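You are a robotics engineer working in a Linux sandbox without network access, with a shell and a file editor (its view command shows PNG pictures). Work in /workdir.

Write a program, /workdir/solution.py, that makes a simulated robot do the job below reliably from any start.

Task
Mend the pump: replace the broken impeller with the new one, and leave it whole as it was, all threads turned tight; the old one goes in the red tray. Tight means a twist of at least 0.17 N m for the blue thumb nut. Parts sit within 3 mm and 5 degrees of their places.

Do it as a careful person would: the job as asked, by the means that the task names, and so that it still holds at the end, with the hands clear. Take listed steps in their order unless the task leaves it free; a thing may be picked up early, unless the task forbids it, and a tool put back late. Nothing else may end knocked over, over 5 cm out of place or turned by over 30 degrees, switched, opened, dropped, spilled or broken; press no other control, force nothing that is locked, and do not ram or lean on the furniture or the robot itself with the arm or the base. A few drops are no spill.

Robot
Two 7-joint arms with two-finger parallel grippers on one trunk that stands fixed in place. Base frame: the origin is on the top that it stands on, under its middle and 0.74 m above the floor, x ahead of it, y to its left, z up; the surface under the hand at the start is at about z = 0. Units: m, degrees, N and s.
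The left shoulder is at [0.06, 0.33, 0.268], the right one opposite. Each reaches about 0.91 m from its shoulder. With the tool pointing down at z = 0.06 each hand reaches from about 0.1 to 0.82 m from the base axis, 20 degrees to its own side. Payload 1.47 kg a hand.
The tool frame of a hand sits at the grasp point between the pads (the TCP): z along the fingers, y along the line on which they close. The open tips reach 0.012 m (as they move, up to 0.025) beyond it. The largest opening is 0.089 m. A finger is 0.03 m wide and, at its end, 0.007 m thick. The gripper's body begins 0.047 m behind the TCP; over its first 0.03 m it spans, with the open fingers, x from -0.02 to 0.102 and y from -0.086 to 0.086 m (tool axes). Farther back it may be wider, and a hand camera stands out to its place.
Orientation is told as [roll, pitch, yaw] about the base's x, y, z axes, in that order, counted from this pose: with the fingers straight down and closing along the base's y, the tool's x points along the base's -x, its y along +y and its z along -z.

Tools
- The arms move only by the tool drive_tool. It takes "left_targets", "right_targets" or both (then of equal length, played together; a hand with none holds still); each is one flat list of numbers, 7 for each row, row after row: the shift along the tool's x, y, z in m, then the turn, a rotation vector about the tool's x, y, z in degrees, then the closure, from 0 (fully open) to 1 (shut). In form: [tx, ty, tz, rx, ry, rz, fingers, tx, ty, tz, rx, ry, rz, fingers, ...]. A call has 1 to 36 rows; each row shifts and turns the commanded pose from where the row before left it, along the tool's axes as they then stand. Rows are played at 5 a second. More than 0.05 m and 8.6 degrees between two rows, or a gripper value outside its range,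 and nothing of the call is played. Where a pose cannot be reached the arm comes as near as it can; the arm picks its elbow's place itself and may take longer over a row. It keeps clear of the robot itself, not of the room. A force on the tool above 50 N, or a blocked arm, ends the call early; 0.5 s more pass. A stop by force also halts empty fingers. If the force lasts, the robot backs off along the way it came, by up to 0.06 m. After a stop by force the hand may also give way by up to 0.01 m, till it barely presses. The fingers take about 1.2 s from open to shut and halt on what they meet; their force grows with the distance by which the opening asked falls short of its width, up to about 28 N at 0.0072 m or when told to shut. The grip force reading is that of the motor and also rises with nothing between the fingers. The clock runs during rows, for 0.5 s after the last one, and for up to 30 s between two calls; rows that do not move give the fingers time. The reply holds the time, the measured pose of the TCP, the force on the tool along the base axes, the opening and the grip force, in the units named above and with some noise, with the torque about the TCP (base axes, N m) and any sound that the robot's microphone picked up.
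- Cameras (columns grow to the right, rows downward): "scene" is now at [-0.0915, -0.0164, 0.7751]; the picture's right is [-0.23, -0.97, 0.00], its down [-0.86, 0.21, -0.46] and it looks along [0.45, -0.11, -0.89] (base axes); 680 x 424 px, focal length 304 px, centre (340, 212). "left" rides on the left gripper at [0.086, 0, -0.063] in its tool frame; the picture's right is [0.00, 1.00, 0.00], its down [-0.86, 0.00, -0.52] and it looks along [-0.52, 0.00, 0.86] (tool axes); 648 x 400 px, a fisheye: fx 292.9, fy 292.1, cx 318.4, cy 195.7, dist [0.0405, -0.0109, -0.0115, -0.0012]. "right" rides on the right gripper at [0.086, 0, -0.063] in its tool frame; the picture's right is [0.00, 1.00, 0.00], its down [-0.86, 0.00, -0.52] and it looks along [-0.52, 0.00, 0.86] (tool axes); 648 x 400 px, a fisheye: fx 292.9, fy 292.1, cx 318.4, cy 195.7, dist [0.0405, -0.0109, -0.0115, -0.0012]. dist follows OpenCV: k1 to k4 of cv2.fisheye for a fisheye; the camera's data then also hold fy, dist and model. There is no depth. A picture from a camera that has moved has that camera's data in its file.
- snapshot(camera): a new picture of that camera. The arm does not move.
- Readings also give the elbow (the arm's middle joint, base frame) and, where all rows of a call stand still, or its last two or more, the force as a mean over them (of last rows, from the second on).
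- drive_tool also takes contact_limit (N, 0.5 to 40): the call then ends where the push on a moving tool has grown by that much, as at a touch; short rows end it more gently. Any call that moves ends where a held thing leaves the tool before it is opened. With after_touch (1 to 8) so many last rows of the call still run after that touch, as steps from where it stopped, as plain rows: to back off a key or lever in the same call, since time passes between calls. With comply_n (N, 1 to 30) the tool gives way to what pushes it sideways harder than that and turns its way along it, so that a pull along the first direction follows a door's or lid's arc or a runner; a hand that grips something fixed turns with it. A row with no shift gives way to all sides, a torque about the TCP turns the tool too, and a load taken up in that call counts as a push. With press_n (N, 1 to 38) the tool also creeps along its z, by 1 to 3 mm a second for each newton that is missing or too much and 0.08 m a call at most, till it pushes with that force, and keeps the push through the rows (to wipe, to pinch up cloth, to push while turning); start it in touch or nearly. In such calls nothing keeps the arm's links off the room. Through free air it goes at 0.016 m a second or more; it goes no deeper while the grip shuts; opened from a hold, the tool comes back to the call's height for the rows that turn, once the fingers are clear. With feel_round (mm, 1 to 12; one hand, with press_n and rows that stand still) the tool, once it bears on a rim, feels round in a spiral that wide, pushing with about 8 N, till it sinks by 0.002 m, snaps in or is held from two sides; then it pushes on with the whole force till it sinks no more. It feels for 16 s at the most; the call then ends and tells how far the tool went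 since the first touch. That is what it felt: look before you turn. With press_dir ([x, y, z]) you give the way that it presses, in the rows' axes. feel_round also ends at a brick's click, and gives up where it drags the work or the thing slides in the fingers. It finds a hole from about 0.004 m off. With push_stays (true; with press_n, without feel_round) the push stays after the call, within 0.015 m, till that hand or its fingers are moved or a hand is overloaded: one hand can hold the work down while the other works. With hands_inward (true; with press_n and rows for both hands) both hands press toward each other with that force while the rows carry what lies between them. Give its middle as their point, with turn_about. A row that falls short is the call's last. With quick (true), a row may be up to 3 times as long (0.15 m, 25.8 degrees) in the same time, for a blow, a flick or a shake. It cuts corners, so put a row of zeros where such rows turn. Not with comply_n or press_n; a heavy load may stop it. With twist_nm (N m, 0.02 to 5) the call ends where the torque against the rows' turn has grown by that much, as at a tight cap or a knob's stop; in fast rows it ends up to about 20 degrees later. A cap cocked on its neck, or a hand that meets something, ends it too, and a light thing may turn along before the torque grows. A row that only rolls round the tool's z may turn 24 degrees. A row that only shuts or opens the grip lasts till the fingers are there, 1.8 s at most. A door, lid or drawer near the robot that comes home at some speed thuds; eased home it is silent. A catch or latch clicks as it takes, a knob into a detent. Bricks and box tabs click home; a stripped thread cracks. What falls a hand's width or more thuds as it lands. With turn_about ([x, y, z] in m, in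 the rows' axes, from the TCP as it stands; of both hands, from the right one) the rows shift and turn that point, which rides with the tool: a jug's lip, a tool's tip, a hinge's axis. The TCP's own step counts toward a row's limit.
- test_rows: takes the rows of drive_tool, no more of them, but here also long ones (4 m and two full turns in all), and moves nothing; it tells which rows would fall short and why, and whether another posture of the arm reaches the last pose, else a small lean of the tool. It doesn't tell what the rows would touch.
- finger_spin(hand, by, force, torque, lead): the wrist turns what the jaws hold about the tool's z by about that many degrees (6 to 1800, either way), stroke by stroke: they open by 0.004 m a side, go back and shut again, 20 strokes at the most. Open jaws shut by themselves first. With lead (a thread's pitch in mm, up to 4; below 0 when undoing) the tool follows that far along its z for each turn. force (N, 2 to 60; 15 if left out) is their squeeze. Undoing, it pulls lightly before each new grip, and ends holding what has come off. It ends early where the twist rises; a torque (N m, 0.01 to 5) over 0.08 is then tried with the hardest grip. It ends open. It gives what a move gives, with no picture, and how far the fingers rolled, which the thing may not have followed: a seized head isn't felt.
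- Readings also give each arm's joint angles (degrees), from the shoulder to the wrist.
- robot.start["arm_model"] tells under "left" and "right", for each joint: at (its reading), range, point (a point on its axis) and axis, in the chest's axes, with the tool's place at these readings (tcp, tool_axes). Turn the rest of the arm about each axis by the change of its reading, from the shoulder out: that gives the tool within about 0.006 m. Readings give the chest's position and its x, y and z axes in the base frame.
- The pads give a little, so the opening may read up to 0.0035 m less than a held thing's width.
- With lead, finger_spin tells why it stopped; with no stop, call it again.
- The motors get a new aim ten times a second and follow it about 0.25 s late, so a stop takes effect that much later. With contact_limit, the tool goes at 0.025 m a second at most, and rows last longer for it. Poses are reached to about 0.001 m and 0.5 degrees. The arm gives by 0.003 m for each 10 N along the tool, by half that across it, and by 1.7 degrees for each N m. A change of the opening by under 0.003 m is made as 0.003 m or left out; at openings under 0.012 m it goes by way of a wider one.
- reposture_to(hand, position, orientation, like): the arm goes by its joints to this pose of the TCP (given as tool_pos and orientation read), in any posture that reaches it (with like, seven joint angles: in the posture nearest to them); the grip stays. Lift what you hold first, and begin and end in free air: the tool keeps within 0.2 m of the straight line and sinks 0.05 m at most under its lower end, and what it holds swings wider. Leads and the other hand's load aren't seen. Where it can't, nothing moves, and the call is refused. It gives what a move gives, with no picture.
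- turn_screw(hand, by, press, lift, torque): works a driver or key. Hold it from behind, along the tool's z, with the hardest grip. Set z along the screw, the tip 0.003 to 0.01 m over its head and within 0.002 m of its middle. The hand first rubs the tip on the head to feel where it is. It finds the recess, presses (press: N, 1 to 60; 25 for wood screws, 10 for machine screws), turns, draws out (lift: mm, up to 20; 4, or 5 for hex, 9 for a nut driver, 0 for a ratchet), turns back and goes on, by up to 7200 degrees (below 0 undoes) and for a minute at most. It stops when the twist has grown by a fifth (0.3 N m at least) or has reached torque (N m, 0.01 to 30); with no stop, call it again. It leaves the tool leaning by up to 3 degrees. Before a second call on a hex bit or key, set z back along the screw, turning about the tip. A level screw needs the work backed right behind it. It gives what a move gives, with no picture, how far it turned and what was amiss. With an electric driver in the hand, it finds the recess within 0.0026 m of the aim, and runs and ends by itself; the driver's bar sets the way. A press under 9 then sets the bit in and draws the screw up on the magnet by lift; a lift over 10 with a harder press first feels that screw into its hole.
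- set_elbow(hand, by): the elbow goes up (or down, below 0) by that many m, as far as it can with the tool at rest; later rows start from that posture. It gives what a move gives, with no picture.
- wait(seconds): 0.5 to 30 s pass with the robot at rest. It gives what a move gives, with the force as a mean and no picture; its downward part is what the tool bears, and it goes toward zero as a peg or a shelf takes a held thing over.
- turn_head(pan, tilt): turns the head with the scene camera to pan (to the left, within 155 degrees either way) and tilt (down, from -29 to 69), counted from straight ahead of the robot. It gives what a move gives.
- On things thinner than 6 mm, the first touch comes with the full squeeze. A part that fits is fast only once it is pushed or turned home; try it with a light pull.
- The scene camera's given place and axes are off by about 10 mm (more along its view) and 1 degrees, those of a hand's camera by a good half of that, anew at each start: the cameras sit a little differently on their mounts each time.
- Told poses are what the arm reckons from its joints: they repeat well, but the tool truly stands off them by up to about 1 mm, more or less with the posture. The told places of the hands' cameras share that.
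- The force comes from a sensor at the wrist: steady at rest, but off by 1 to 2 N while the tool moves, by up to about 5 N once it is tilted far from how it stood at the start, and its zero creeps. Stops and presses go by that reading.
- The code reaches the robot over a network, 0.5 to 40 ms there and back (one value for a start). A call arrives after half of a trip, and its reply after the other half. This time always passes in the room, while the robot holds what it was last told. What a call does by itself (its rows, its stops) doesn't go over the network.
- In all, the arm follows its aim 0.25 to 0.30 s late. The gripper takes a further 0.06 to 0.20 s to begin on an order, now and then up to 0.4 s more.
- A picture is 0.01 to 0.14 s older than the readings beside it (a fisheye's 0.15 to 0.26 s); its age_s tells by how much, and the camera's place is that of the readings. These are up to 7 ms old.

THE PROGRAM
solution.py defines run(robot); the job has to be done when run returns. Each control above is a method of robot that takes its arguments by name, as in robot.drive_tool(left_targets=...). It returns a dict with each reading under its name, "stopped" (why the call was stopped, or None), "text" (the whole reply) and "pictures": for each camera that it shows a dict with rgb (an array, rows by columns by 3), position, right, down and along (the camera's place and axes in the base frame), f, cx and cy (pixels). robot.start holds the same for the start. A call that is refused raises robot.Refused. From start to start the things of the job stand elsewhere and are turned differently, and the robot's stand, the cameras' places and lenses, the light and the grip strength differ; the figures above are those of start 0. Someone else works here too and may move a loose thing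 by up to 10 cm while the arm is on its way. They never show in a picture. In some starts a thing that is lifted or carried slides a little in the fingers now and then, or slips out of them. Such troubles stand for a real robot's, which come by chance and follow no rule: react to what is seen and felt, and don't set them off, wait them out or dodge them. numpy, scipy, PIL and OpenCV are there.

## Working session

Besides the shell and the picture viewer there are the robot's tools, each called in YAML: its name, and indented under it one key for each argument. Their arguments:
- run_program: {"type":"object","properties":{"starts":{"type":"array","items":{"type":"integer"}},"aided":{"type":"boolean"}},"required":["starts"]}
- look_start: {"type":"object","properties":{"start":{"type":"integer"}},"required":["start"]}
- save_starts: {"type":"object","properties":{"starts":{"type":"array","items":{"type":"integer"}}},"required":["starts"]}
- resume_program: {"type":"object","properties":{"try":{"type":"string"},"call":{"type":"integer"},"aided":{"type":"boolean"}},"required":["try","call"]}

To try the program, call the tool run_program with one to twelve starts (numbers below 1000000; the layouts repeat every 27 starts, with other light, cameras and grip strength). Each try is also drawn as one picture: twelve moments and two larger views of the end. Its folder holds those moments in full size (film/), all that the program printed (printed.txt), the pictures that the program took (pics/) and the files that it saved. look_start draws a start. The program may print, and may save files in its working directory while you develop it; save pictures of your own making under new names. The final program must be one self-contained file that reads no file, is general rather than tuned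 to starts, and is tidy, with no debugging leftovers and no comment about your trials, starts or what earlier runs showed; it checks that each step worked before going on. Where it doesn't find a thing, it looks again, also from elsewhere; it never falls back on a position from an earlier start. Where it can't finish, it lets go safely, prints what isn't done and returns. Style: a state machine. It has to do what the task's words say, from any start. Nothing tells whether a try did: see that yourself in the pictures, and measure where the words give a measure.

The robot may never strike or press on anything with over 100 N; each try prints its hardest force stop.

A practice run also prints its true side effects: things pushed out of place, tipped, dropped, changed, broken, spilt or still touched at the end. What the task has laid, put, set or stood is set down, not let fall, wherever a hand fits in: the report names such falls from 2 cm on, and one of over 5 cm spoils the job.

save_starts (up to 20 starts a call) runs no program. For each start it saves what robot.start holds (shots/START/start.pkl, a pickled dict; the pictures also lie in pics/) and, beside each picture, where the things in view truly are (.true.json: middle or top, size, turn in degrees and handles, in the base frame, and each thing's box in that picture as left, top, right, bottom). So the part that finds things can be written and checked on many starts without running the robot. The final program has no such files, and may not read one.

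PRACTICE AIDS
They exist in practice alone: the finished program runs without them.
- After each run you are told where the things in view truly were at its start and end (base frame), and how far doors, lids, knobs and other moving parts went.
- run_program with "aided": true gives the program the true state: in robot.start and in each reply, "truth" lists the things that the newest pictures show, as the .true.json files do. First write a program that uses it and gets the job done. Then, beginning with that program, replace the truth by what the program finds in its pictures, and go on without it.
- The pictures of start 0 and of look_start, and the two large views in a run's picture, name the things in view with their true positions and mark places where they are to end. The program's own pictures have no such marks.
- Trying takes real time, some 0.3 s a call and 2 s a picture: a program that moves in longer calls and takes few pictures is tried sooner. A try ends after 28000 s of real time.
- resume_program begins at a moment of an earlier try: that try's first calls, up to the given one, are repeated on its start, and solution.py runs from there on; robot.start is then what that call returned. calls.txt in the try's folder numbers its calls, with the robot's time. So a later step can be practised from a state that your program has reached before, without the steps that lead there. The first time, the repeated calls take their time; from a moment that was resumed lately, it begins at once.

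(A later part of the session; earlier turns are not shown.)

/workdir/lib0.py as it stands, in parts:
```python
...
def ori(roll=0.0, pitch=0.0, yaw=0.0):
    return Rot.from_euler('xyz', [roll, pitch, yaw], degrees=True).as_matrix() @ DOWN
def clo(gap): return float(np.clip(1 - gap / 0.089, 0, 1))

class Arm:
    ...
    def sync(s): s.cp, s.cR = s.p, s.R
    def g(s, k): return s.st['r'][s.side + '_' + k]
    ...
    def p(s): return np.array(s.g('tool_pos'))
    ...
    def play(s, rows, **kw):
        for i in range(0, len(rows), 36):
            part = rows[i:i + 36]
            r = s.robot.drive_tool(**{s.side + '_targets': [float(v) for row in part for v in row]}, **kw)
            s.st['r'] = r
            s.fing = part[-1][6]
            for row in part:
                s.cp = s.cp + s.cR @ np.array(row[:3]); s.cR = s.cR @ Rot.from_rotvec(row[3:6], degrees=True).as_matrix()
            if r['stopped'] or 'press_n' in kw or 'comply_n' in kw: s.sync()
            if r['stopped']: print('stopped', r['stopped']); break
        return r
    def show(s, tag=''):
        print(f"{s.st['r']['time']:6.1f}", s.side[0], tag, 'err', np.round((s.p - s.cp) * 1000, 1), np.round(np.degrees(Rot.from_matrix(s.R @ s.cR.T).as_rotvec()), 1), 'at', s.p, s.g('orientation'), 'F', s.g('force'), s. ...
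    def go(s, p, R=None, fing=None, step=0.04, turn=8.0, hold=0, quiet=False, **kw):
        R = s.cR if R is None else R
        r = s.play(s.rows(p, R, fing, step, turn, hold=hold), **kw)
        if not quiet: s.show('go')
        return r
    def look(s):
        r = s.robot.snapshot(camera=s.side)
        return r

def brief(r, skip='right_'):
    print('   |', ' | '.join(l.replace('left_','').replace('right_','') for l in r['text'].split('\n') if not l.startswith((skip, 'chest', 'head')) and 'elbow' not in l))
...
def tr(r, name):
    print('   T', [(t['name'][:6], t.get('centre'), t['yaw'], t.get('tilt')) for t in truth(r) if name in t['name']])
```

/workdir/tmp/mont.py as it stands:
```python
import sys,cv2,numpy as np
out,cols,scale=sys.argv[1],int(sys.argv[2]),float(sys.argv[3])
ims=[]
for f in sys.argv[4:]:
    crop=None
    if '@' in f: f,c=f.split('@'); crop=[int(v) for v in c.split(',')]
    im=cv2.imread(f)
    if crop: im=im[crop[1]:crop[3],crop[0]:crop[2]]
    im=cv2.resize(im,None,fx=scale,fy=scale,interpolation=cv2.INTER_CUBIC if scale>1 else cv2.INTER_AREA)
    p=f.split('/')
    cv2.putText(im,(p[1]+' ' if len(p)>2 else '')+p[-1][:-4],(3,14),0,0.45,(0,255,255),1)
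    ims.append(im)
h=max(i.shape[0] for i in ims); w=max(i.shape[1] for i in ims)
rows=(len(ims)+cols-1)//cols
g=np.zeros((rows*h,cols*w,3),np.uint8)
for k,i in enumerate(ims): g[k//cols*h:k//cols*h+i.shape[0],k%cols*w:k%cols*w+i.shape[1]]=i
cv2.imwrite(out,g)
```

```bash
cd /workdir; cut -c1-260 runs/006_start0/printed.txt | head -56
```

```text
   2.3 l go err [-0.4  0.3 -0.1] [-0.2 -0.   0.1] at [0.2996 0.4003 0.3299] [-0.2, 0.0, 0.1] F [-0.3, -0.1, -0.1] [0.02, -0.04, -0.01] gap 0.0888 J [38, -58, -30, 135, -25, 97, -163]
   5.1 r go err [ 0.   0.3 -0.3] [0.  0.  0.1] at [ 0.26   -0.0022  0.1797] [0.0, 0.0, -69.9] F [0.0, 0.0, 0.1] [0.0, -0.01, 0.01] gap 0.036 J [75, -14, -16, 139, -4, 54, -48]
   | time: 5.1 | tool_pos: [0.26, -0.0022, 0.1797] | orientation: [0.0, 0.0, -69.9] | force: [0.0, 0.0, 0.1] | mean force: [-0.04, 0.39, -0.08] | ft_torque: [0.0, -0.01, 0.01] | finger_gap: 0.036 | grip_force: 0.0 | joint angles: [75.1, -13.5, -15.9, 139.0, -4
   7.0 r go err [ 0.3 -0.1  0.3] [0.  0.  0.2] at [ 0.2603 -0.0026  0.1333] [0.0, 0.0, -69.8] F [0.1, -0.1, -0.1] [0.02, 0.01, 0.0] gap 0.036 J [75, -9, -16, 143, -3, 46, -49]
   8.4 r grip err [ 0.2 -0.1  0.4] [-0.   0.1  0.2] at [ 0.2602 -0.0026  0.1334] [-0.1, 0.0, -69.8] F [-0.4, -0.3, 0.3] [0.01, 0.04, 0.0] gap 0.0243 J [75, -9, -16, 143, -3, 46, -49]
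   9.2 r brk err [ 0.2 -0.1  0.5] [-0.   0.1 -0.3] at [ 0.2602 -0.0026  0.1335] [-0.1, 0.0, -68.3] F [-0.9, -0.1, 0.1] [0.19, -0.15, -0.05] gap 0.0243 J [75, -9, -16, 143, -3, 46, -51]
  10.0 r brk err [ 0.2 -0.1  0.5] [-0.   0.1 -0.3] at [ 0.2602 -0.0026  0.1335] [-0.1, 0.0, -66.3] F [0.2, -0.1, 0.3] [-0.07, 0.01, -0.16] gap 0.0243 J [75, -9, -16, 143, -3, 46, -53]
  10.8 r brk err [ 0.2 -0.1  0.5] [-0.   0.1 -0.3] at [ 0.2602 -0.0026  0.1335] [-0.1, 0.0, -64.3] F [-0.9, -0.5, 0.5] [0.1, 0.0, -0.01] gap 0.0243 J [75, -9, -16, 143, -3, 46, -55]
  11.6 r brk err [ 0.1 -0.1  0.5] [-0.   0.1 -0.1] at [ 0.2601 -0.0026  0.1335] [-0.1, 0.0, -62.1] F [0.5, 0.7, -0.1] [-0.11, 0.02, -0.12] gap 0.0243 J [75, -9, -16, 143, -3, 46, -57]
  12.3 r brk err [ 0.1 -0.1  0.5] [-0.   0.1  0. ] at [ 0.2601 -0.0026  0.1335] [-0.1, 0.0, -60.0] F [0.3, 0.9, 0.0] [0.14, -0.17, -0.02] gap 0.0243 J [75, -9, -17, 143, -3, 46, -59]
  13.1 r brk err [ 0.1 -0.1  0.5] [-0.1  0.1  0. ] at [ 0.2601 -0.0026  0.1335] [-0.1, 0.0, -58.0] F [0.8, 0.4, 0.0] [-0.17, 0.13, -0.07] gap 0.0243 J [75, -9, -17, 143, -3, 46, -61]
  13.9 r brk err [ 0.1 -0.1  0.5] [-0.1  0.1 -0.1] at [ 0.2601 -0.0026  0.1335] [-0.1, 0.0, -56.1] F [-0.5, -0.2, -0.1] [0.15, -0.08, 0.05] gap 0.0243 J [75, -9, -17, 143, -3, 46, -63]
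  14.7 r brk err [ 0.1 -0.1  0.5] [-0.1  0.  -0.1] at [ 0.2601 -0.0026  0.1335] [-0.1, -0.1, -54.1] F [-0.9, -1.6, 2.2] [-0.05, 0.12, -0.06] gap 0.0243 J [76, -9, -17, 143, -4, 46, -65]
  21.7 r turned err [ 0.1 -0.6  0.9] [  0.   -0.8 -58.4] at [ 0.2601 -0.0031  0.1339] [-0.5, 0.6, 111.6] F [5.1, -7.0, 4.7] [-0.14, -0.24, 0.02] gap 0.0249 J [168, -115, -60, 135, -89, 129, -176]
  25.9 r back 28.9 err [-0.5  0.   0.9] [ -0.2  -0.2 -58.5] at [ 0.2595 -0.0025  0.1346] [0.2, -0.2, -128.5] F [0.1, 0.0, -0.1] [0.0, 0.0, 0.0] gap 0.0339 J [151, -74, -75, 136, -68, 89, 57]
  30.4 r turned err [-0.1 -0.4  1.4] [  0.2  -0.4 -58.9] at [ 0.2599 -0.0029  0.1351] [-0.4, 0.2, 111.1] F [2.4, -1.0, 2.1] [-0.02, -0.19, 0.0] gap 0.0249 J [166, -113, -61, 135, -88, 126, -175]
  34.4 r back 7.8 err [-1.1  0.1  0.9] [ -0.1  -0.2 -58.5] at [ 0.2589 -0.0024  0.1352] [0.2, -0.1, -128.5] F [0.0, 0.0, -0.1] [0.01, -0.01, 0.0] gap 0.0339 J [151, -74, -75, 136, -68, 89, 58]
  38.6 r turned err [0.1 0.  1.3] [  0.1  -0.2 -58.8] at [ 0.2601 -0.0025  0.1356] [-0.2, 0.1, 111.2] F [2.4, -2.1, 1.8] [0.0, -0.21, 0.03] gap 0.0249 J [166, -112, -62, 135, -87, 126, -175]
  43.5 r back 9.4 err [-0.6  0.3  0.5] [ -0.2  -0.4 -58.7] at [ 0.2594 -0.0022  0.1355] [0.4, -0.1, -128.7] F [0.2, -0.1, -0.1] [0.02, 0.04, 0.0] gap 0.0336 J [150, -72, -75, 136, -67, 87, 57]
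  48.0 r turned err [-0.1 -0.5  1. ] [ -0.   -0.5 -58.8] at [ 0.2599 -0.003   0.136 ] [-0.3, 0.4, 111.2] F [2.6, -4.4, 0.6] [-0.09, -0.12, -0.01] gap 0.0249 J [166, -111, -62, 135, -87, 125, -175]
  51.9 r back 8.3 err [-0.4  0.2  0.3] [ -0.2  -0.3 -58.6] at [ 0.2596 -0.0023  0.136 ] [0.3, -0.1, -128.6] F [0.1, -0.1, -0.3] [0.01, 0.01, 0.01] gap 0.0336 J [150, -71, -75, 136, -66, 86, 57]
  56.2 r turned err [-0.3 -0.4  1.1] [  0.1  -0.5 -58.7] at [ 0.2597 -0.0029  0.1368] [-0.4, 0.3, 111.3] F [3.0, -0.7, -0.2] [-0.02, -0.1, -0.01] gap 0.0249 J [165, -111, -62, 135, -86, 124, -175]
  60.1 r back 6.6 err [-1.  -0.1  0.5] [  0.3  -0.3 -58.7] at [ 0.259  -0.0026  0.1368] [0.2, 0.3, -128.7] F [0.2, 0.0, -0.1] [0.0, 0.03, 0.0] gap 0.0336 J [149, -70, -75, 137, -66, 85, 56]
  64.4 r turned err [-0.2 -0.1  1.4] [  0.1  -0.5 -59. ] at [ 0.2598 -0.0026  0.1377] [-0.4, 0.3, 111.0] F [2.4, -0.7, -0.1] [0.0, -0.21, 0.02] gap 0.0249 J [165, -110, -62, 135, -86, 124, -175]
  68.2 r back 6.3 err [-0.5  0.   1. ] [ -0.1  -0.1 -58.6] at [ 0.2595 -0.0025  0.138 ] [0.1, -0.1, -128.6] F [0.0, 0.1, -0.2] [-0.01, 0.0, 0.01] gap 0.0336 J [151, -75, -74, 136, -68, 90, 58]
  72.5 r turned err [-0.3 -0.4  1.6] [  0.   -0.3 -58.9] at [ 0.2597 -0.0029  0.1386] [-0.2, 0.2, 111.1] F [3.3, -0.4, 2.4] [-0.02, -0.08, 0.01] gap 0.0243 J [165, -109, -62, 135, -85, 123, -175]
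  76.2 r back 6.4 err [-1.  -0.7  0. ] [  0.    0.1 -58.6] at [ 0.259  -0.0032  0.1377] [-0.1, 0.0, -128.6] F [0.1, 0.0, -0.2] [0.01, 0.0, -0.01] gap 0.0336 J [150, -73, -74, 136, -67, 88, 57]
  80.6 r turned err [-0.4  0.2  1.7] [  0.1  -0.4 -59. ] at [ 0.2596 -0.0023  0.1394] [-0.3, 0.2, 111.0] F [3.0, 0.4, 2.4] [-0.02, -0.06, 0.0] gap 0.0243 J [165, -109, -62, 134, -85, 123, -175]
  84.7 r back 7.6 err [-1.3 -0.5  0.9] [  0.3  -0.2 -58.8] at [ 0.2587 -0.003   0.1392] [0.1, 0.3, -128.8] F [0.0, 0.0, -0.1] [0.0, 0.0, 0.0] gap 0.0336 J [150, -72, -74, 137, -67, 87, 57]
  88.9 r turned err [-0.3  0.2  1.5] [  0.1  -0.2 -58.8] at [ 0.2597 -0.0023  0.1398] [-0.2, 0.1, 111.2] F [1.6, 0.1, 2.1] [0.0, -0.08, 0.01] gap 0.0243 J [164, -108, -63, 134, -85, 122, -175]
  90.0 r pull err [-0.3  0.2 -1.1] [  0.   -0.1 -58.9] at [ 0.2597 -0.0023  0.1399] [-0.1, 0.1, 111.1] F [3.7, 0.2, -4.2] [0.03, -0.07, 0.02] gap 0.0243 J [164, -108, -63, 134, -85, 122, -175]
  94.7 r back 8.6 err [-0.9  0.   0.7] [ -0.1   0.1 -58.7] at [ 0.2591 -0.0025  0.1397] [-0.1, -0.1, -128.7] F [0.1, -0.1, -0.1] [0.02, 0.0, 0.0] gap 0.0345 J [150, -71, -75, 136, -66, 86, 56]
  99.0 r turned err [-0.6  0.1  1.1] [  0.1  -0.1 -58.6] at [ 0.2594 -0.0024  0.1401] [-0.1, 0.0, 111.4] F [0.1, -0.3, -0.4] [0.04, -0.02, 0.02] gap 0.0243 J [164, -108, -63, 134, -85, 122, -176]
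 100.2 r pull err [-0.8  0.2  0.3] [ -0.3  -0.2 -58.7] at [ 0.2592 -0.0023  0.142 ] [0.1, 0.3, 111.3] F [0.0, 0.0, -0.2] [0.0, -0.01, 0.0] gap 0.0243 J [165, -108, -62, 134, -84, 122, -175]
   T [('blue t', [0.26, -0.003, 0.121], 98.0, 1), ('blue t', [0.303, 0.081, 0.113], -90.0, 0), ('blue t', [0.217, 0.08, 0.113], -90.0, 0)]
 101.7 r go err [-1.1  0.   1.1] [ -0.1  -0.2 -58.7] at [ 0.2589 -0.0025  0.1811] [0.0, 0.2, 111.3] F [0.0, 0.0, -0.2] [0.01, 0.01, 0.0] gap 0.0243 J [163, -97, -61, 131, -75, 117, -175]
   T [('blue t', [0.259, -0.003, 0.16], 98.0, 1), ('blue t', [0.303, 0.081, 0.113], -90.0, 0), ('blue t', [0.217, 0.08, 0.113], -90.0, 0)]
 105.1 r go err [-46.1 115.1   0.5] [ -0.1  -0.2 -58.5] at [0.1339 0.0151 0.1805] [0.0, -0.2, -58.5] F [0.0, -0.1, -0.3] [0.02, 0.0, 0.01] gap 0.0243 J [163, -68, -66, 139, -58, 89, 4]
 106.5 r go err [-45.4 115.    0.5] [ -0.1  -0.2 -58.5] at [0.1346 0.015  0.0365] [0.0, -0.2, -58.5] F [0.1, -0.2, -0.2] [0.03, 0.01, 0.0] gap 0.0243 J [166, -71, -90, 146, -79, 74, 9]
stopped stopped in row 10 (right hand): the force on the tool changed by as much as was asked; the commanded pose now lies on the row's line, as far along as the tool got
 108.9 r go err [0. 0. 0.] [0. 0. 0.] at [0.1341 0.0149 0.0292] [-0.1, -0.2, -58.5] F [0.0, -0.2, 0.2] [0.03, 0.0, 0.0] gap 0.0243 J [167, -71, -92, 146, -80, 74, 9]
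   T [('blue t', [0.134, 0.015, 0.008], -72.0, 0), ('blue t', [0.303, 0.081, 0.113], -90.0, 0), ('blue t', [0.217, 0.08, 0.113], -90.0, 0)]
 111.8 r go err [ 0.  -1.  -0.1] [ 0.3 -0.1  0. ] at [ 0.18   -0.101   0.1799] [0.1, 0.0, -58.5] F [-0.3, -0.3, -0.2] [0.03, -0.04, 0.0] gap 0.0357 J [134, -80, -54, 155, -53, 95, -8]
 114.0 r go err [ 0.6 -0.5  0.1] [ 0.2 -0.2 -0.5] at [0.3036 0.08   0.1801] [0.3, 0.1, -70.5] F [-0.1, -0.1, -0.1] [0.02, -0.01, 0.01] gap 0.0357 J [166, -65, -80, 115, -63, 88, -7]
   | time: 114.0 | tool_pos: [0.3036, 0.08, 0.1801] | orientation: [0.3, 0.1, -70.5] | force: [-0.1, -0.1, -0.1] | mean force: [0.35, 0.39, -0.19] | ft_torque: [0.02, -0.01, 0.01] | finger_gap: 0.0357 | grip_force: 0.1 | joint angles: [165.5, -64.7, -79.5, 115
 115.8 r go err [-0.  -1.   0.8] [ 0.2 -0.2 -0.5] at [0.303  0.0795 0.1338] [0.2, 0.1, -70.5] F [0.0, 0.0, -0.1] [0.0, 0.0, 0.0] gap 0.0357 J [166, -66, -85, 118, -67, 83, -6]
 186.2 r pull err [ 0.5  0.2 -1. ] [  0.4   0.2 -65.7] at [0.3035 0.0807 0.14  ] [-0.1, -0.4, 104.3] F [-1.1, 3.6, -2.2] [0.15, -0.02, 0.0] gap 0.024 J [173, -96, -69, 116, -86, 111, -176]
   T [('blue t', [0.134, 0.015, 0.008], -72.0, 0), ('blue t', [0.303, 0.081, 0.119], -151.0, 0), ('blue t', [0.217, 0.08, 0.113], -90.0, 0)]
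stopped stopped in row 4 (right hand): the held thing left the tool; the commanded pose is now the measured one
 187.7 r go err [0. 0. 0.] [0. 0. 0.] at [0.3039 0.0786 0.1806] [-0.1, -0.3, 104.1] F [0.1, -0.2, -0.3] [0.03, 0.02, 0.0] gap 0.0 J [174, -91, -66, 113, -81, 112, -175]
   T [('blue t', [0.134, 0.015, 0.008], -72.0, 0), ('blue t', [0.303, 0.081, 0.119], -150.0, 0), ('blue t', [0.217, 0.08, 0.113], -90.0, 0)]
 191.9 r go err [0.2 0.  0.4] [ 0.2 -0.3  0. ] at [ 0.2402 -0.1     0.1804] [0.2, -0.3, 0.0] F [0.1, -0.3, -0.2] [0.04, 0.02, 0.0] gap 0.0 J [141, -96, -57, 148, -65, 112, -68]
 193.3 r go err [-0.2 -0.4  0.2] [-0.2  0.  -0.1] at [ 0.2398 -0.1004  0.0362] [-0.2, 0.0, -0.1] F [0.0, -0.3, 0.1] [0.04, 0.0, 0.01] gap 0.0 J [130, -94, -86, 157, -88, 96, -73]
stopped stopped in row 14 (right hand): the force on the tool changed by as much as was asked; the commanded pose now lies on the row's line, as far along as the tool got
 196.6 r go err [0. 0. 0.] [0. 0. 0.] at [ 0.2402 -0.0999  0.0245] [0.0, -0.1, -0.1] F [0.2, 0.0, 0.3] [0.02, 0.0, 0.0] gap 0.0 J [130, -94, -89, 157, -91, 94, -73]
   T [('blue t', [0.134, 0.015, 0.008], -72.0, 0), ('blue t', [0.303, 0.081, 0.119], -150.0, 0), ('blue t', [0.217, 0.08, 0.113], -90.0, 0)]
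```

```bash
cd /workdir; python3 - <<'E'
s=open('lib0.py').read()
s=s.replace("""            if r['stopped']: print""","""            elif np.linalg.norm(s.p - s.cp) > 0.006 or Rot.from_matrix(s.R @ s.cR.T).magnitude() > 0.05:
                print('SHORT', [l for l in r['text'].split('\\n') if not l.startswith(('left_','right_','chest','head','time'))]); s.sync()
            if r['stopped']: print""")
s=s.replace("s.g('orientation'), 'F'","s.g('orientation'), 'F'").replace("np.round(np.degrees(Rot.from_matrix(s.R @ s.cR.T).as_rotvec()), 1), ","")
open('lib0.py','w').write(s)
E
cat > body.py <<'E'

def run(robot):
    st = {'r': robot.wait(seconds=0.5)}
    L, R = Arm(robot, 'left', st), Arm(robot, 'right', st)
    st['r'] = robot.reposture_to(hand='right', position=[0.303, 0.0805, 0.2], orientation=[0, 0, -120], like=[60, -10, 0, 135, 0, 55, 0]); R.sync(); R.show('rep')
    R.go([0.303, 0.0805, 0.139], ori(0, 0, -120), fing=clo(0.036), step=0.015, hold=2)
    st['r'] = robot.finger_spin(hand='right', by=-720, lead=-1.0); brief(st['r'], 'left_'); R.sync(); R.fing = 1.0
    R.go([0.303, 0.0805, 0.19], step=0.01, quiet=True)
    R.go([0.38, 0.2, 0.19], ori(0, 0, -100), quiet=True)
    R.go([0.38, 0.2, 0.036], quiet=True)
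    R.go([0.38, 0.2, 0.02], step=0.001, contact_limit=2.0)
    R.go(R.cp, fing=clo(0.04), quiet=True); R.look()
    R.go([0.38, 0.2, 0.08], quiet=True); R.look()
    R.go([0.38, 0.2, 0.2], fing=clo(0.05), quiet=True)
    R.go([0.26, 0.05, 0.2], ori(0, 0, -90), quiet=True); R.look()
    R.go([0.26, 0.05, 0.137], step=0.015, hold=2); R.look()
    R.go(R.cp, fing=1.0, hold=2); R.look()
    for z in (0.140, 0.150, 0.17, 0.195):
        R.go([0.26, 0.05, z], step=0.004, hold=3); tr(R.look(), 'hous')
    L.go([0.36, 0.25, 0.2], ori(-70, 0, 0)); L.look()
    L.go([0.3, 0.40, 0.33], ori(0, 0, 0), quiet=True)
    R.go([0.28, -0.11, 0.195], quiet=True)
    R.go([0.28, -0.11, 0.07], quiet=True)
    R.go([0.28, -0.11, 0.05], step=0.001, contact_limit=2.0)
    R.go(R.cp, fing=clo(0.05), quiet=True); tr(R.look(), 'hous')
    R.go([0.28, -0.11, 0.12], quiet=True); R.look()
    R.go([0.28, -0.11, 0.2], quiet=True)
    R.go([0.26, 0.05, 0.2], quiet=True); R.look()
    R.go([0.26, 0.05, 0.15], quiet=True); R.look()
    R.go([0.26, 0.05, 0.15], ori(0, 0, -180), quiet=True); R.look()
    R.go([0.32, 0.05, 0.15], ori(0, 0, -180), quiet=True); R.look()
    R.go([0.26, 0.0, 0.16], ori(60, 0, 0) @ Rot.from_euler('z', 90, degrees=True).as_matrix()); R.look()
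    R.go([0.26, 0.05, 0.2], ori(0, 0, -90), quiet=True)
E
cat lib0.py body.py > solution.py
```

```text
(no output)
```

resume_program:
  try: "runs/006_start0"
  call: 173
  aided: true

```text
start 0: the program ran to its end; ended at 365 s after 49 calls; force stops 0; side effects: none; picture: runs/007_start0/film.png
truly, at the start (base frame, m): new impeller middle [0.352, -0.229, 0.012], turned -42.0 degrees; pump housing middle [0.26, 0.053, 0.103], turned -90.0 degrees; blue thumb nut middle [0.26, -0.003, 0.113], turned -90.0 degrees; blue thumb nut middle [0.303, 0.081, 0.113], turned -90.0 degrees; blue thumb nut middle [0.217, 0.08, 0.113], turned -90.0 degrees; broken impeller middle [0.26, 0.05, 0.086], turned -90.0 degrees; red tray inside top [0.317, -0.353, 0.004], turned -84.0 degrees; pump leaflet middle [0.526, -0.242, 0.133], turned -98.0 degrees; red tray middle [0.317, -0.353, 0.013], turned -84.0 degrees
truly, at the end (base frame, m): new impeller middle [0.352, -0.229, 0.012], turned -42.0 degrees; pump housing middle [0.278, -0.107, 0.029], turned -90.0 degrees; blue thumb nut middle [0.134, 0.015, 0.008], turned -72.0 degrees; blue thumb nut middle [0.38, 0.201, 0.008], turned -130.0 degrees; blue thumb nut middle [0.116, -0.09, 0.008], turned -62.0 degrees; broken impeller middle [0.26, 0.05, 0.086], turned -90.0 degrees; red tray inside top [0.317, -0.353, 0.004], turned -84.0 degrees; pump leaflet middle [0.526, -0.242, 0.133], turned -98.0 degrees; pencil case middle [0.586, 0.475, 0.03], turned -83.0 degrees
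_pos: [0.3037, 0.0808, 0.1453] | orientation: [-0.1, -0.1, 30.1] | force: [0.0, -0.2, -0.6] | ft_torque: [0.03, -0.02, 0.01] | finger_gap: 0.0249 | grip_force: 28.2 | joint angles: [51.5, 7.3, 8.1, 122.6, -1.5, 50.1, -149.6] | fingers rolled: -150.0 | strokes: 2 | stopped: it has come off its thread and is still held
stopped stopped in row 10 (right hand): the force on the tool changed by as much as was asked; the commanded pose now lies on the row's line, as far along as the tool got
 320.7 r go err [0. 0. 0.] at [0.3804 0.2007 0.0287] [0.0, 0.1, -99.6] F [0.0, 0.2, 0.1] [-0.01, -0.01, 0.01] gap 0.0249 J [63, 43, -5, 89, 4, 48, -24]
 328.2 r go err [-0.6  0.4  0.6] at [0.2594 0.0504 0.1376] [0.0, 0.1, -90.1] F [0.0, 0.0, -0.4] [-0.01, 0.0, 0.0] gap 0.0501 J [63, 0, 0, 134, 0, 47, -28]
 330.0 r go err [-0.7  0.4  0.7] at [0.2593 0.0504 0.1377] [0.0, 0.1, -90.1] F [0.1, 0.1, -0.2] [0.02, 0.02, 0.0] gap 0.0336 J [63, 0, 0, 134, 0, 47, -28]
 331.4 r go err [-0.8  0.1  0.4] at [0.2592 0.0501 0.1404] [0.0, 0.1, -90.1] F [0.1, -0.1, -1.0] [0.01, 0.0, 0.01] gap 0.0336 J [63, -1, 0, 133, 0, 47, -28]
   T [('pump h', [0.259, 0.052, 0.106], -90.0, 0)]
 333.3 r go err [-0.6 -0.3 -0.1] at [0.2594 0.0497 0.1499] [0.0, 0.1, -90.1] F [0.2, -0.1, -1.0] [0.02, 0.0, 0.02] gap 0.0336 J [63, -2, 0, 133, 0, 49, -28]
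   T [('pump h', [0.259, 0.052, 0.115], -90.0, 0)]
 335.7 r go err [-1.   0.4  0.1] at [0.259  0.0504 0.1701] [0.0, 0.1, -90.1] F [0.2, 0.0, -1.1] [-0.01, 0.0, 0.01] gap 0.0336 J [62, -4, 0, 131, 0, 52, -28]
   T [('pump h', [0.259, 0.053, 0.135], -90.0, 0)]
 338.4 r go err [-0.8  0.6 -0. ] at [0.2592 0.0506 0.195 ] [0.0, 0.1, -90.1] F [0.1, 0.0, -0.9] [0.0, 0.0, 0.0] gap 0.0336 J [62, -5, 0, 129, 0, 57, -28]
   T [('pump h', [0.259, 0.053, 0.16], -90.0, 0)]
 340.8 l go err [-0.1 -1.  -0.4] at [0.3599 0.249  0.1996] [-70.2, -0.1, -0.1] F [-0.7, -0.4, -0.3] [0.01, -0.02, 0.11] gap 0.0888 J [60, -94, -91, 153, -28, 61, -164]
stopped stopped in row 10 (right hand): the force on the tool changed by as much as was asked; the commanded pose now lies on the row's line, as far along as the tool got
 348.8 r go err [0. 0. 0.] at [ 0.2786 -0.109   0.0637] [0.0, 0.1, -90.1] F [-0.2, -0.2, 0.0] [0.01, -0.03, 0.0] gap 0.0336 J [58, -12, -13, 161, -5, 31, -41]
   T [('pump h', [0.278, -0.107, 0.029], -90.0, 0)]
 362.8 r go err [-0.4 -0.7 -0.8] at [ 0.2596 -0.0007  0.1592] [0.1, 59.8, -90.1] F [-0.2, 0.2, -1.3] [0.16, -0.02, 0.02] gap 0.0495 J [113, -51, -90, 174, -23, -15, -53]
```

```bash
cd /workdir; cut -c1-230 runs/007_start0/printed.txt | head -16;  ls runs/007_start0/pics | grep png | tr '\n' ' '
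```

```text
 300.5 r rep err [0. 0. 0.] at [0.3031 0.0806 0.1994] [0.0, 0.0, -120.3] F [0.1, 0.0, -0.6] [0.0, 0.02, 0.01] gap 0.0351 J [66, 3, -6, 118, 0, 59, -1]
 302.4 r go err [-0.6 -0.1  0.3] at [0.3024 0.0804 0.1393] [0.0, -0.1, -119.9] F [0.0, -0.1, -0.3] [0.02, 0.0, 0.01] gap 0.0351 J [65, 8, -6, 123, 1, 49, -1]
   | time: 311.0 | tool_pos: [0.3037, 0.0808, 0.1453] | orientation: [-0.1, -0.1, 30.1] | force: [0.0, -0.2, -0.6] | ft_torque: [0.03, -0.02, 0.01] | finger_gap: 0.0249 | grip_force: 28.2 | joint angles: [51.5, 7.3, 8.1, 122.6, -1
stopped stopped in row 10 (right hand): the force on the tool changed by as much as was asked; the commanded pose now lies on the row's line, as far along as the tool got
 320.7 r go err [0. 0. 0.] at [0.3804 0.2007 0.0287] [0.0, 0.1, -99.6] F [0.0, 0.2, 0.1] [-0.01, -0.01, 0.01] gap 0.0249 J [63, 43, -5, 89, 4, 48, -24]
 328.2 r go err [-0.6  0.4  0.6] at [0.2594 0.0504 0.1376] [0.0, 0.1, -90.1] F [0.0, 0.0, -0.4] [-0.01, 0.0, 0.0] gap 0.0501 J [63, 0, 0, 134, 0, 47, -28]
 330.0 r go err [-0.7  0.4  0.7] at [0.2593 0.0504 0.1377] [0.0, 0.1, -90.1] F [0.1, 0.1, -0.2] [0.02, 0.02, 0.0] gap 0.0336 J [63, 0, 0, 134, 0, 47, -28]
 331.4 r go err [-0.8  0.1  0.4] at [0.2592 0.0501 0.1404] [0.0, 0.1, -90.1] F [0.1, -0.1, -1.0] [0.01, 0.0, 0.01] gap 0.0336 J [63, -1, 0, 133, 0, 47, -28]
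   T [('pump h', [0.259, 0.052, 0.106], -90.0, 0)]
 333.3 r go err [-0.6 -0.3 -0.1] at [0.2594 0.0497 0.1499] [0.0, 0.1, -90.1] F [0.2, -0.1, -1.0] [0.02, 0.0, 0.02] gap 0.0336 J [63, -2, 0, 133, 0, 49, -28]
   T [('pump h', [0.259, 0.052, 0.115], -90.0, 0)]
 335.7 r go err [-1.   0.4  0.1] at [0.259  0.0504 0.1701] [0.0, 0.1, -90.1] F [0.2, 0.0, -1.1] [-0.01, 0.0, 0.01] gap 0.0336 J [62, -4, 0, 131, 0, 52, -28]
   T [('pump h', [0.259, 0.053, 0.135], -90.0, 0)]
 338.4 r go err [-0.8  0.6 -0. ] at [0.2592 0.0506 0.195 ] [0.0, 0.1, -90.1] F [0.1, 0.0, -0.9] [0.0, 0.0, 0.0] gap 0.0336 J [62, -5, 0, 129, 0, 57, -28]
   T [('pump h', [0.259, 0.053, 0.16], -90.0, 0)]
 340.8 l go err [-0.1 -1.  -0.4] at [0.3599 0.249  0.1996] [-70.2, -0.1, -0.1] F [-0.7, -0.4, -0.3] [0.01, -0.02, 0.11] gap 0.0888 J [60, -94, -91, 153, -28, 61, -164]
210_right.png 221_right.png 223_right.png 226_right.png 229_right.png 231_right.png 233_right.png 235_right.png 237_right.png 239_right.png 241_left.png 248_right.png 250_right.png 253_right.png 255_right.png 257_right.png 259_right.png 261_right.png 
```

```bash
cd /workdir; P=runs/007_start0/pics; C=@130,60,510,360; python3 tmp/mont.py tmp/a.png 3 1.6 $P/231_right.png$C $P/239_right.png$C $P/241_left.png$C $P/250_right.png$C $P/253_right.png$C $P/255_right.png$C $P/257_right.png$C $P/259_right.png@130,0,510,300 $P/261_right.png@130,0,510,300
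```

```text
(no output)
```

View /workdir/tmp/a.png

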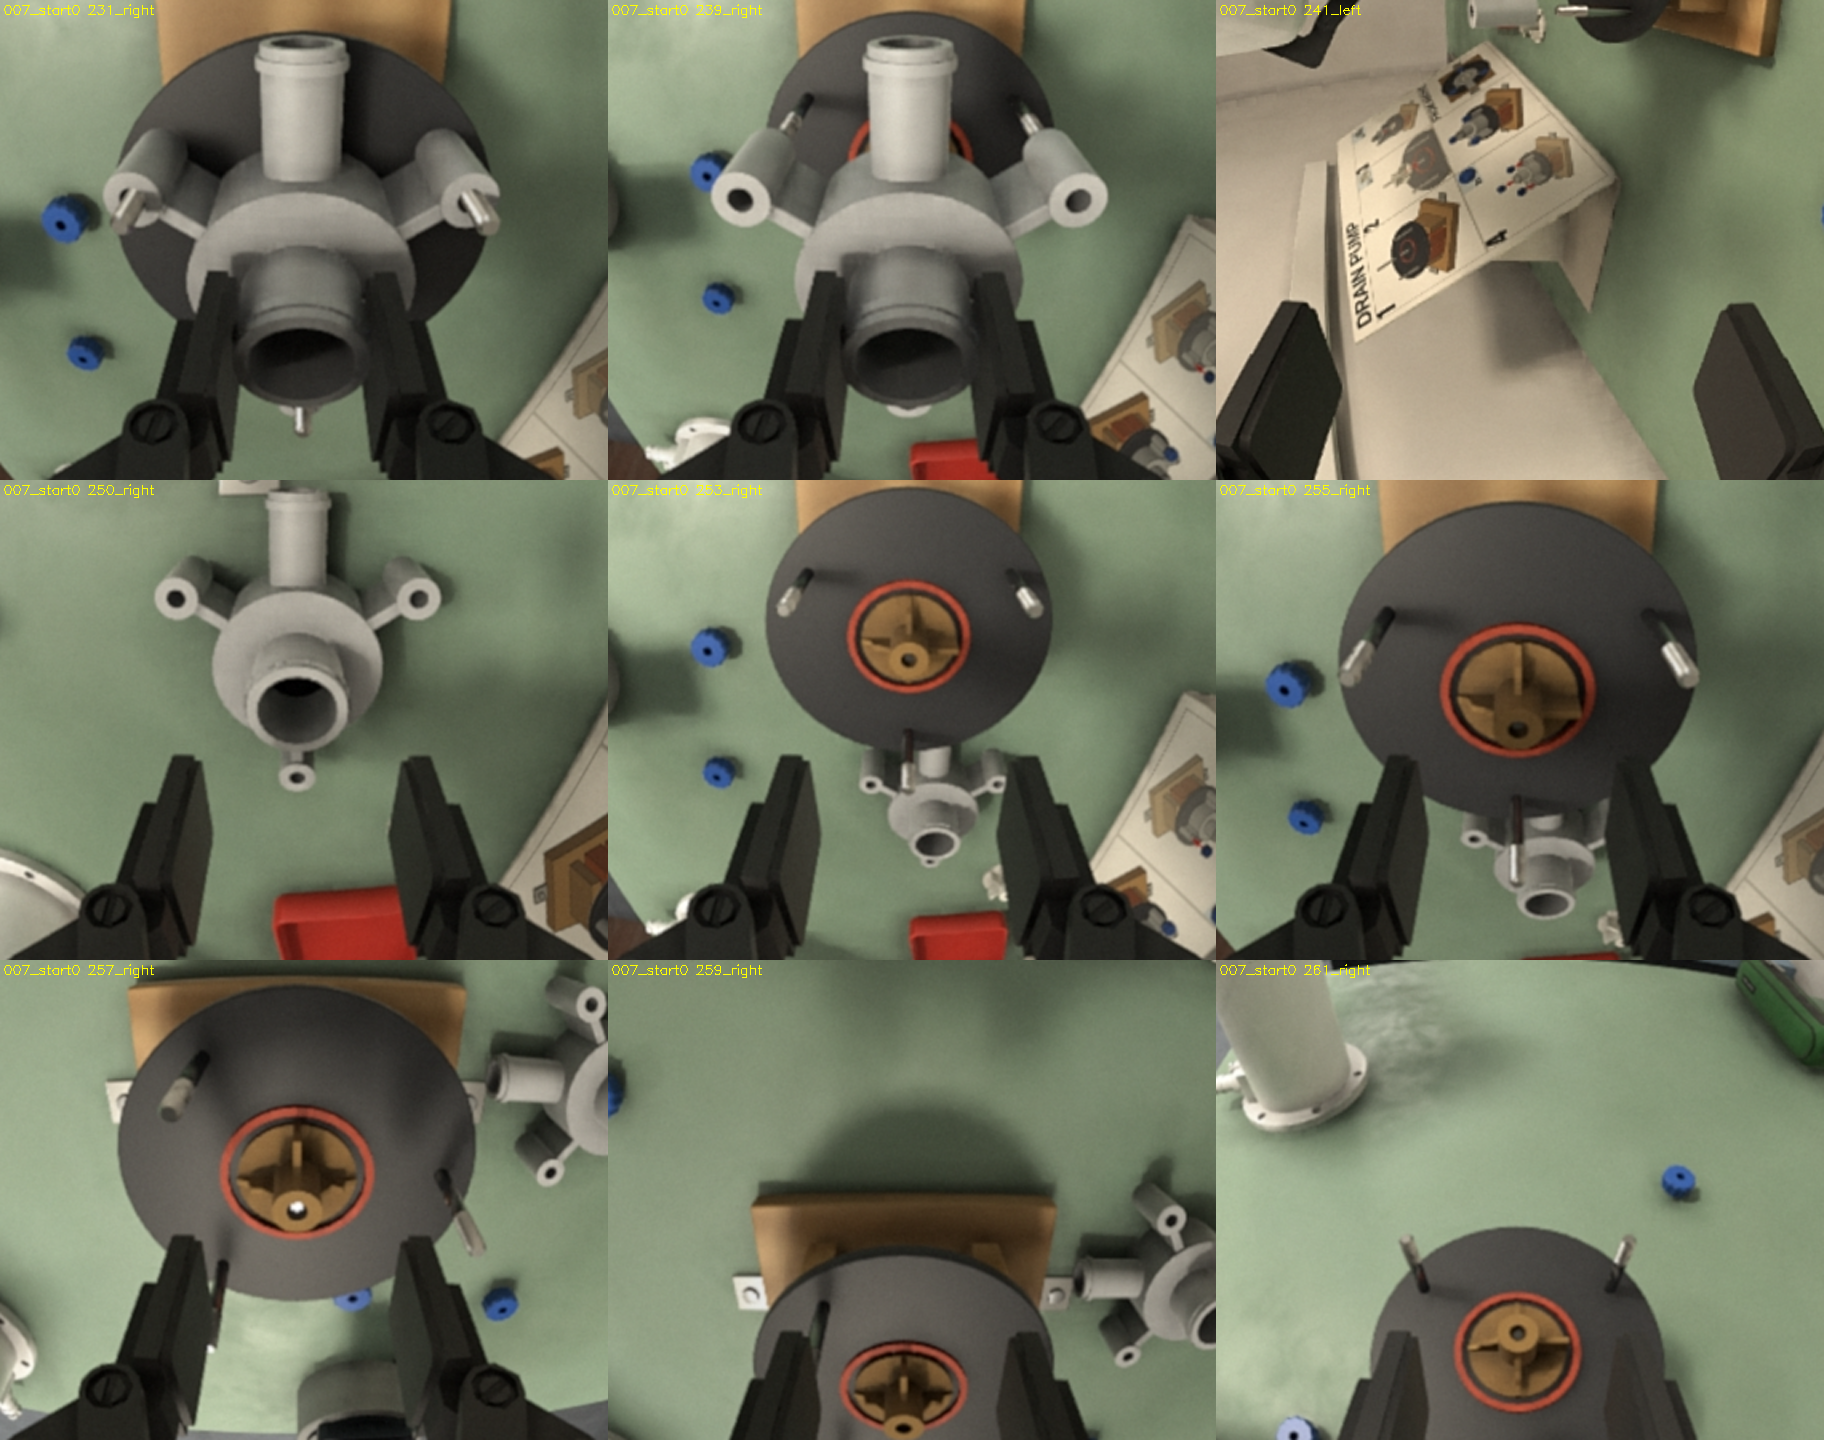

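```bash
cd /workdir; tail -1 runs/007_start0/calls.txt; cat > body.py <<'E'

def run(robot):
    st = {'r': robot.wait(seconds=0.5)}
    L, R = Arm(robot, 'left', st), Arm(robot, 'right', st)
    st['r'] = robot.reposture_to(hand='right', position=[0.26, 0.05, 0.2], orientation=[0, 0, -90], like=[60, -10, 0, 135, 0, 55, 0]); R.sync()
    q = dict(quiet=True)
    R.go([0.26, 0.05, 0.16], ori(0, 0, -90), fing=clo(0.028), **q); R.look()
    R.go([0.26, 0.05, 0.125], step=0.015, hold=2, **q)
    R.go([0.26, 0.05, 0.105], step=0.001, contact_limit=2.0)
    z = R.p[2] + 0.0012
    R.go([0.26, 0.05, z], **q); R.look()
    R.go(R.cp, fing=1.0, hold=2); R.look()
    for dz in (0.002, 0.005, 0.012, 0.03, 0.06):
        R.go([0.26, 0.05, z + dz], step=0.004, hold=3); tr(R.look(), 'broken')
    R.go([0.26, 0.05, 0.2], **q)
    R.go([0.317, -0.353, 0.2], ori(0, 0, -90), **q); R.look()
    R.go([0.317, -0.353, 0.055], **q)
    R.go([0.317, -0.353, 0.03], step=0.001, contact_limit=2.0)
    R.go(R.cp, fing=clo(0.028), **q); tr(R.look(), 'broken')
    R.go([0.317, -0.353, 0.12], **q); R.look()
    R.go([0.352, -0.229, 0.12], ori(0, 0, 0), **q); R.look()
    for yaw in (30, -42, -100):
        R.go([0.352, -0.229, 0.075], ori(0, 0, yaw), hold=1, **q); R.look()
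    R.go([0.352, -0.229, 0.075], ori(0, 0, -42), **q)
    R.go([0.352, -0.229, z - 0.074], step=0.01, hold=2); R.look()
    R.go(R.cp, fing=1.0, hold=2); R.look()
    R.go([0.352, -0.229, 0.2], **q); tr(R.look(), 'new')
    R.go([0.26, 0.05, 0.2], ori(0, 0, -90), **q); R.look()
    R.go([0.26, 0.05, 0.15], hold=2); tr(R.look(), 'new')
E
cat lib0.py body.py > solution.py
```

```text
222 365.0 s drive_tool
```

resume_program:
  try: "runs/007_start0"
  call: 222
  aided: true

```text
start 0: the program ran to its end; ended at 420 s after 48 calls; force stops 0; side effects: pump nut1 on the floor; pump impeller is still touched; picture: runs/008_start0/film.png
truly, at the start (base frame, m): new impeller middle [0.352, -0.229, 0.012], turned -42.0 degrees; pump housing middle [0.26, 0.053, 0.103], turned -90.0 degrees; blue thumb nut middle [0.26, -0.003, 0.113], turned -90.0 degrees; blue thumb nut middle [0.303, 0.081, 0.113], turned -90.0 degrees; blue thumb nut middle [0.217, 0.08, 0.113], turned -90.0 degrees; broken impeller middle [0.26, 0.05, 0.086], turned -90.0 degrees; red tray inside top [0.317, -0.353, 0.004], turned -84.0 degrees; pump leaflet middle [0.526, -0.242, 0.133], turned -98.0 degrees; red tray middle [0.317, -0.353, 0.013], turned -84.0 degrees
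truly, at the end (base frame, m): new impeller middle [0.259, 0.049, 0.121], turned -85.0 degrees; pump housing middle [0.279, -0.108, 0.029], turned -90.0 degrees; blue thumb nut middle [0.134, 0.015, 0.008], turned -72.0 degrees; blue thumb nut middle [0.025, 0.851, -0.732], turned -15.0 degrees; blue thumb nut middle [0.116, -0.09, 0.008], turned -62.0 degrees; broken impeller middle [0.316, -0.352, 0.016], turned -90.0 degrees; red tray inside top [0.317, -0.353, 0.004], turned -84.0 degrees; pump leaflet middle [0.526, -0.242, 0.133], turned -98.0 degrees; pencil case middle [0.586, 0.475, 0.03], turned -83.0 degrees; red tray middle [0.317, -0.353, 0.013], turned -84.0 degrees
t hand): the force on the tool changed by as much as was asked; the commanded pose now lies on the row's line, as far along as the tool got
 376.1 r go err [0. 0. 0.] at [0.2598 0.0505 0.1142] [-0.3, -0.1, -89.9] F [-0.1, -0.2, 0.3] [0.01, -0.03, 0.01] gap 0.0276 J [80, 2, -18, 135, 1, 43, -29]
 378.8 r go err [-0.4 -0.5 -0.2] at [0.2596 0.0495 0.1152] [-0.3, -0.1, -89.9] F [0.9, -0.1, -0.1] [0.02, -0.02, 0.01] gap 0.0159 J [80, 2, -18, 135, 1, 44, -29]
 380.2 r go err [-0.5 -0.5 -0.2] at [0.2595 0.0495 0.1172] [-0.3, -0.1, -89.9] F [0.3, 0.0, -0.5] [0.03, -0.02, 0.0] gap 0.0159 J [80, 2, -18, 135, 1, 44, -29]
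   T [('broken', [0.259, 0.05, 0.087], -90.0, 0)]
 381.6 r go err [-0.2 -0.5 -0.2] at [0.2598 0.0495 0.1202] [-0.3, -0.1, -89.9] F [-0.2, -0.2, -0.3] [0.03, -0.03, 0.0] gap 0.0159 J [80, 2, -18, 134, 1, 44, -29]
   T [('broken', [0.259, 0.05, 0.09], -90.0, 0)]
 383.3 r go err [-0.3 -0.5 -0.6] at [0.2597 0.0495 0.1268] [-0.3, -0.1, -89.9] F [-0.2, -0.1, -0.6] [0.02, -0.03, 0.0] gap 0.0159 J [80, 1, -18, 134, 1, 46, -28]
   T [('broken', [0.259, 0.05, 0.097], -90.0, 0)]
 385.5 r go err [-0.9 -0.3  0.3] at [0.2591 0.0497 0.1457] [-0.3, -0.1, -89.9] F [-0.2, -0.2, -0.5] [0.03, -0.03, 0.0] gap 0.0159 J [80, -1, -17, 133, 0, 49, -28]
   T [('broken', [0.259, 0.05, 0.116], -90.0, 0)]
 388.3 r go err [-0.7 -0.1  0.2] at [0.2593 0.0499 0.1756] [-0.3, -0.1, -89.9] F [0.1, -0.2, -0.6] [0.04, 0.01, 0.01] gap 0.0159 J [79, -4, -17, 130, -1, 54, -27]
   T [('broken', [0.259, 0.05, 0.146], -90.0, 0)]
stopped stopped in row 12 (right hand): the force on the tool changed by as much as was asked; the commanded pose now lies on the row's line, as far along as the tool got
 396.5 r go err [0. 0. 0.] at [ 0.3157 -0.3529  0.0451] [0.1, 0.0, -90.3] F [-0.2, -0.1, -0.2] [0.03, -0.03, 0.02] gap 0.0159 J [50, -37, -69, 168, -56, 43, -56]
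   T [('broken', [0.316, -0.352, 0.016], -90.0, 0)]
 412.7 r go err [-0.3 -0.1 -0.1] at [ 0.3517 -0.2291  0.0413] [0.0, 0.1, -42.1] F [-0.2, 0.0, -0.2] [0.01, -0.02, 0.01] gap 0.0279 J [93, -30, -83, 158, -52, 39, -82]
 414.5 r go err [-0.4  0.  -0.1] at [ 0.3516 -0.229   0.0413] [0.0, 0.1, -42.1] F [-0.3, 0.1, -0.2] [-0.01, -0.03, 0.01] gap 0.0159 J [93, -30, -83, 158, -52, 39, -82]
   T [('new im', [0.352, -0.229, 0.17], -42.0, 0)]
 419.8 r go err [-0.8 -0.3  0.1] at [0.2592 0.0497 0.1501] [0.1, 0.1, -89.8] F [-0.2, 0.0, -0.3] [0.0, -0.04, 0.01] gap 0.0159 J [97, -2, -34, 133, -2, 49, -26]
   T [('new im', [0.259, 0.049, 0.121], -85.0, 0)]
```

```bash
cd /workdir; ls runs; ls runs/008_start0/pics | grep png | tr '\n' ' '
```

```text
003_start0
004_start0
005_start0
006_start0
007_start0
008_start0
269_right.png 273_right.png 275_right.png 277_right.png 279_right.png 281_right.png 283_right.png 285_right.png 289_right.png 293_right.png 295_right.png 297_right.png 299_right.png 301_right.png 303_right.png 306_right.png 309_right.png 311_right.png 313_right.png 315_right.png 
```

```bash
cd /workdir; P=runs/008_start0; ls $P/film | tr '\n' ' '; cat $P/calls.txt | sed -n '223,272p' | awk '{printf "%s:%s:%s ", $1,$2,substr($4,1,4)}'; python3 -c "
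import cv2; im=cv2.imread('$P/film.png'); print(im.shape)"
```

```text
00_297s.png 01_317s.png 02_317s.png 03_334s.png 04_352s.png 05_352s.png 06_371s.png 07_371s.png 08_392s.png 09_413s.png 10_413s.png 11_420s.png 223:367.8:wait 224:369.2:repo 225:371.4:driv 226:371.4:snap 227:373.0:driv 228:376.1:driv 229:376.9:driv 230:377.0:snap 231:378.8:driv 232:378.8:snap 233:380.2:driv 234:380.2:snap 235:381.6:driv 236:381.7:snap 237:383.3:driv 238:383.3:snap 239:385.5:driv 240:385.5:snap 241:388.3:driv 242:388.4:snap 243:389.2:driv 244:392.1:driv 245:392.1:snap 246:393.5:driv 247:396.5:driv 248:397.7:driv 249:397.7:snap 250:398.7:driv 251:398.8:snap 252:401.8:driv 253:401.8:snap 254:403.4:driv 255:403.4:snap 256:406.2:driv 257:406.3:snap 258:408.7:driv 259:408.7:snap 260:410.9:driv 261:412.7:driv 262:412.7:snap 263:414.5:driv 264:414.6:snap 265:416.0:driv 266:416.0:snap 267:418.4:driv 268:418.4:snap 269:419.8:driv 270:419.8:snap (1000, 1280, 3)
```

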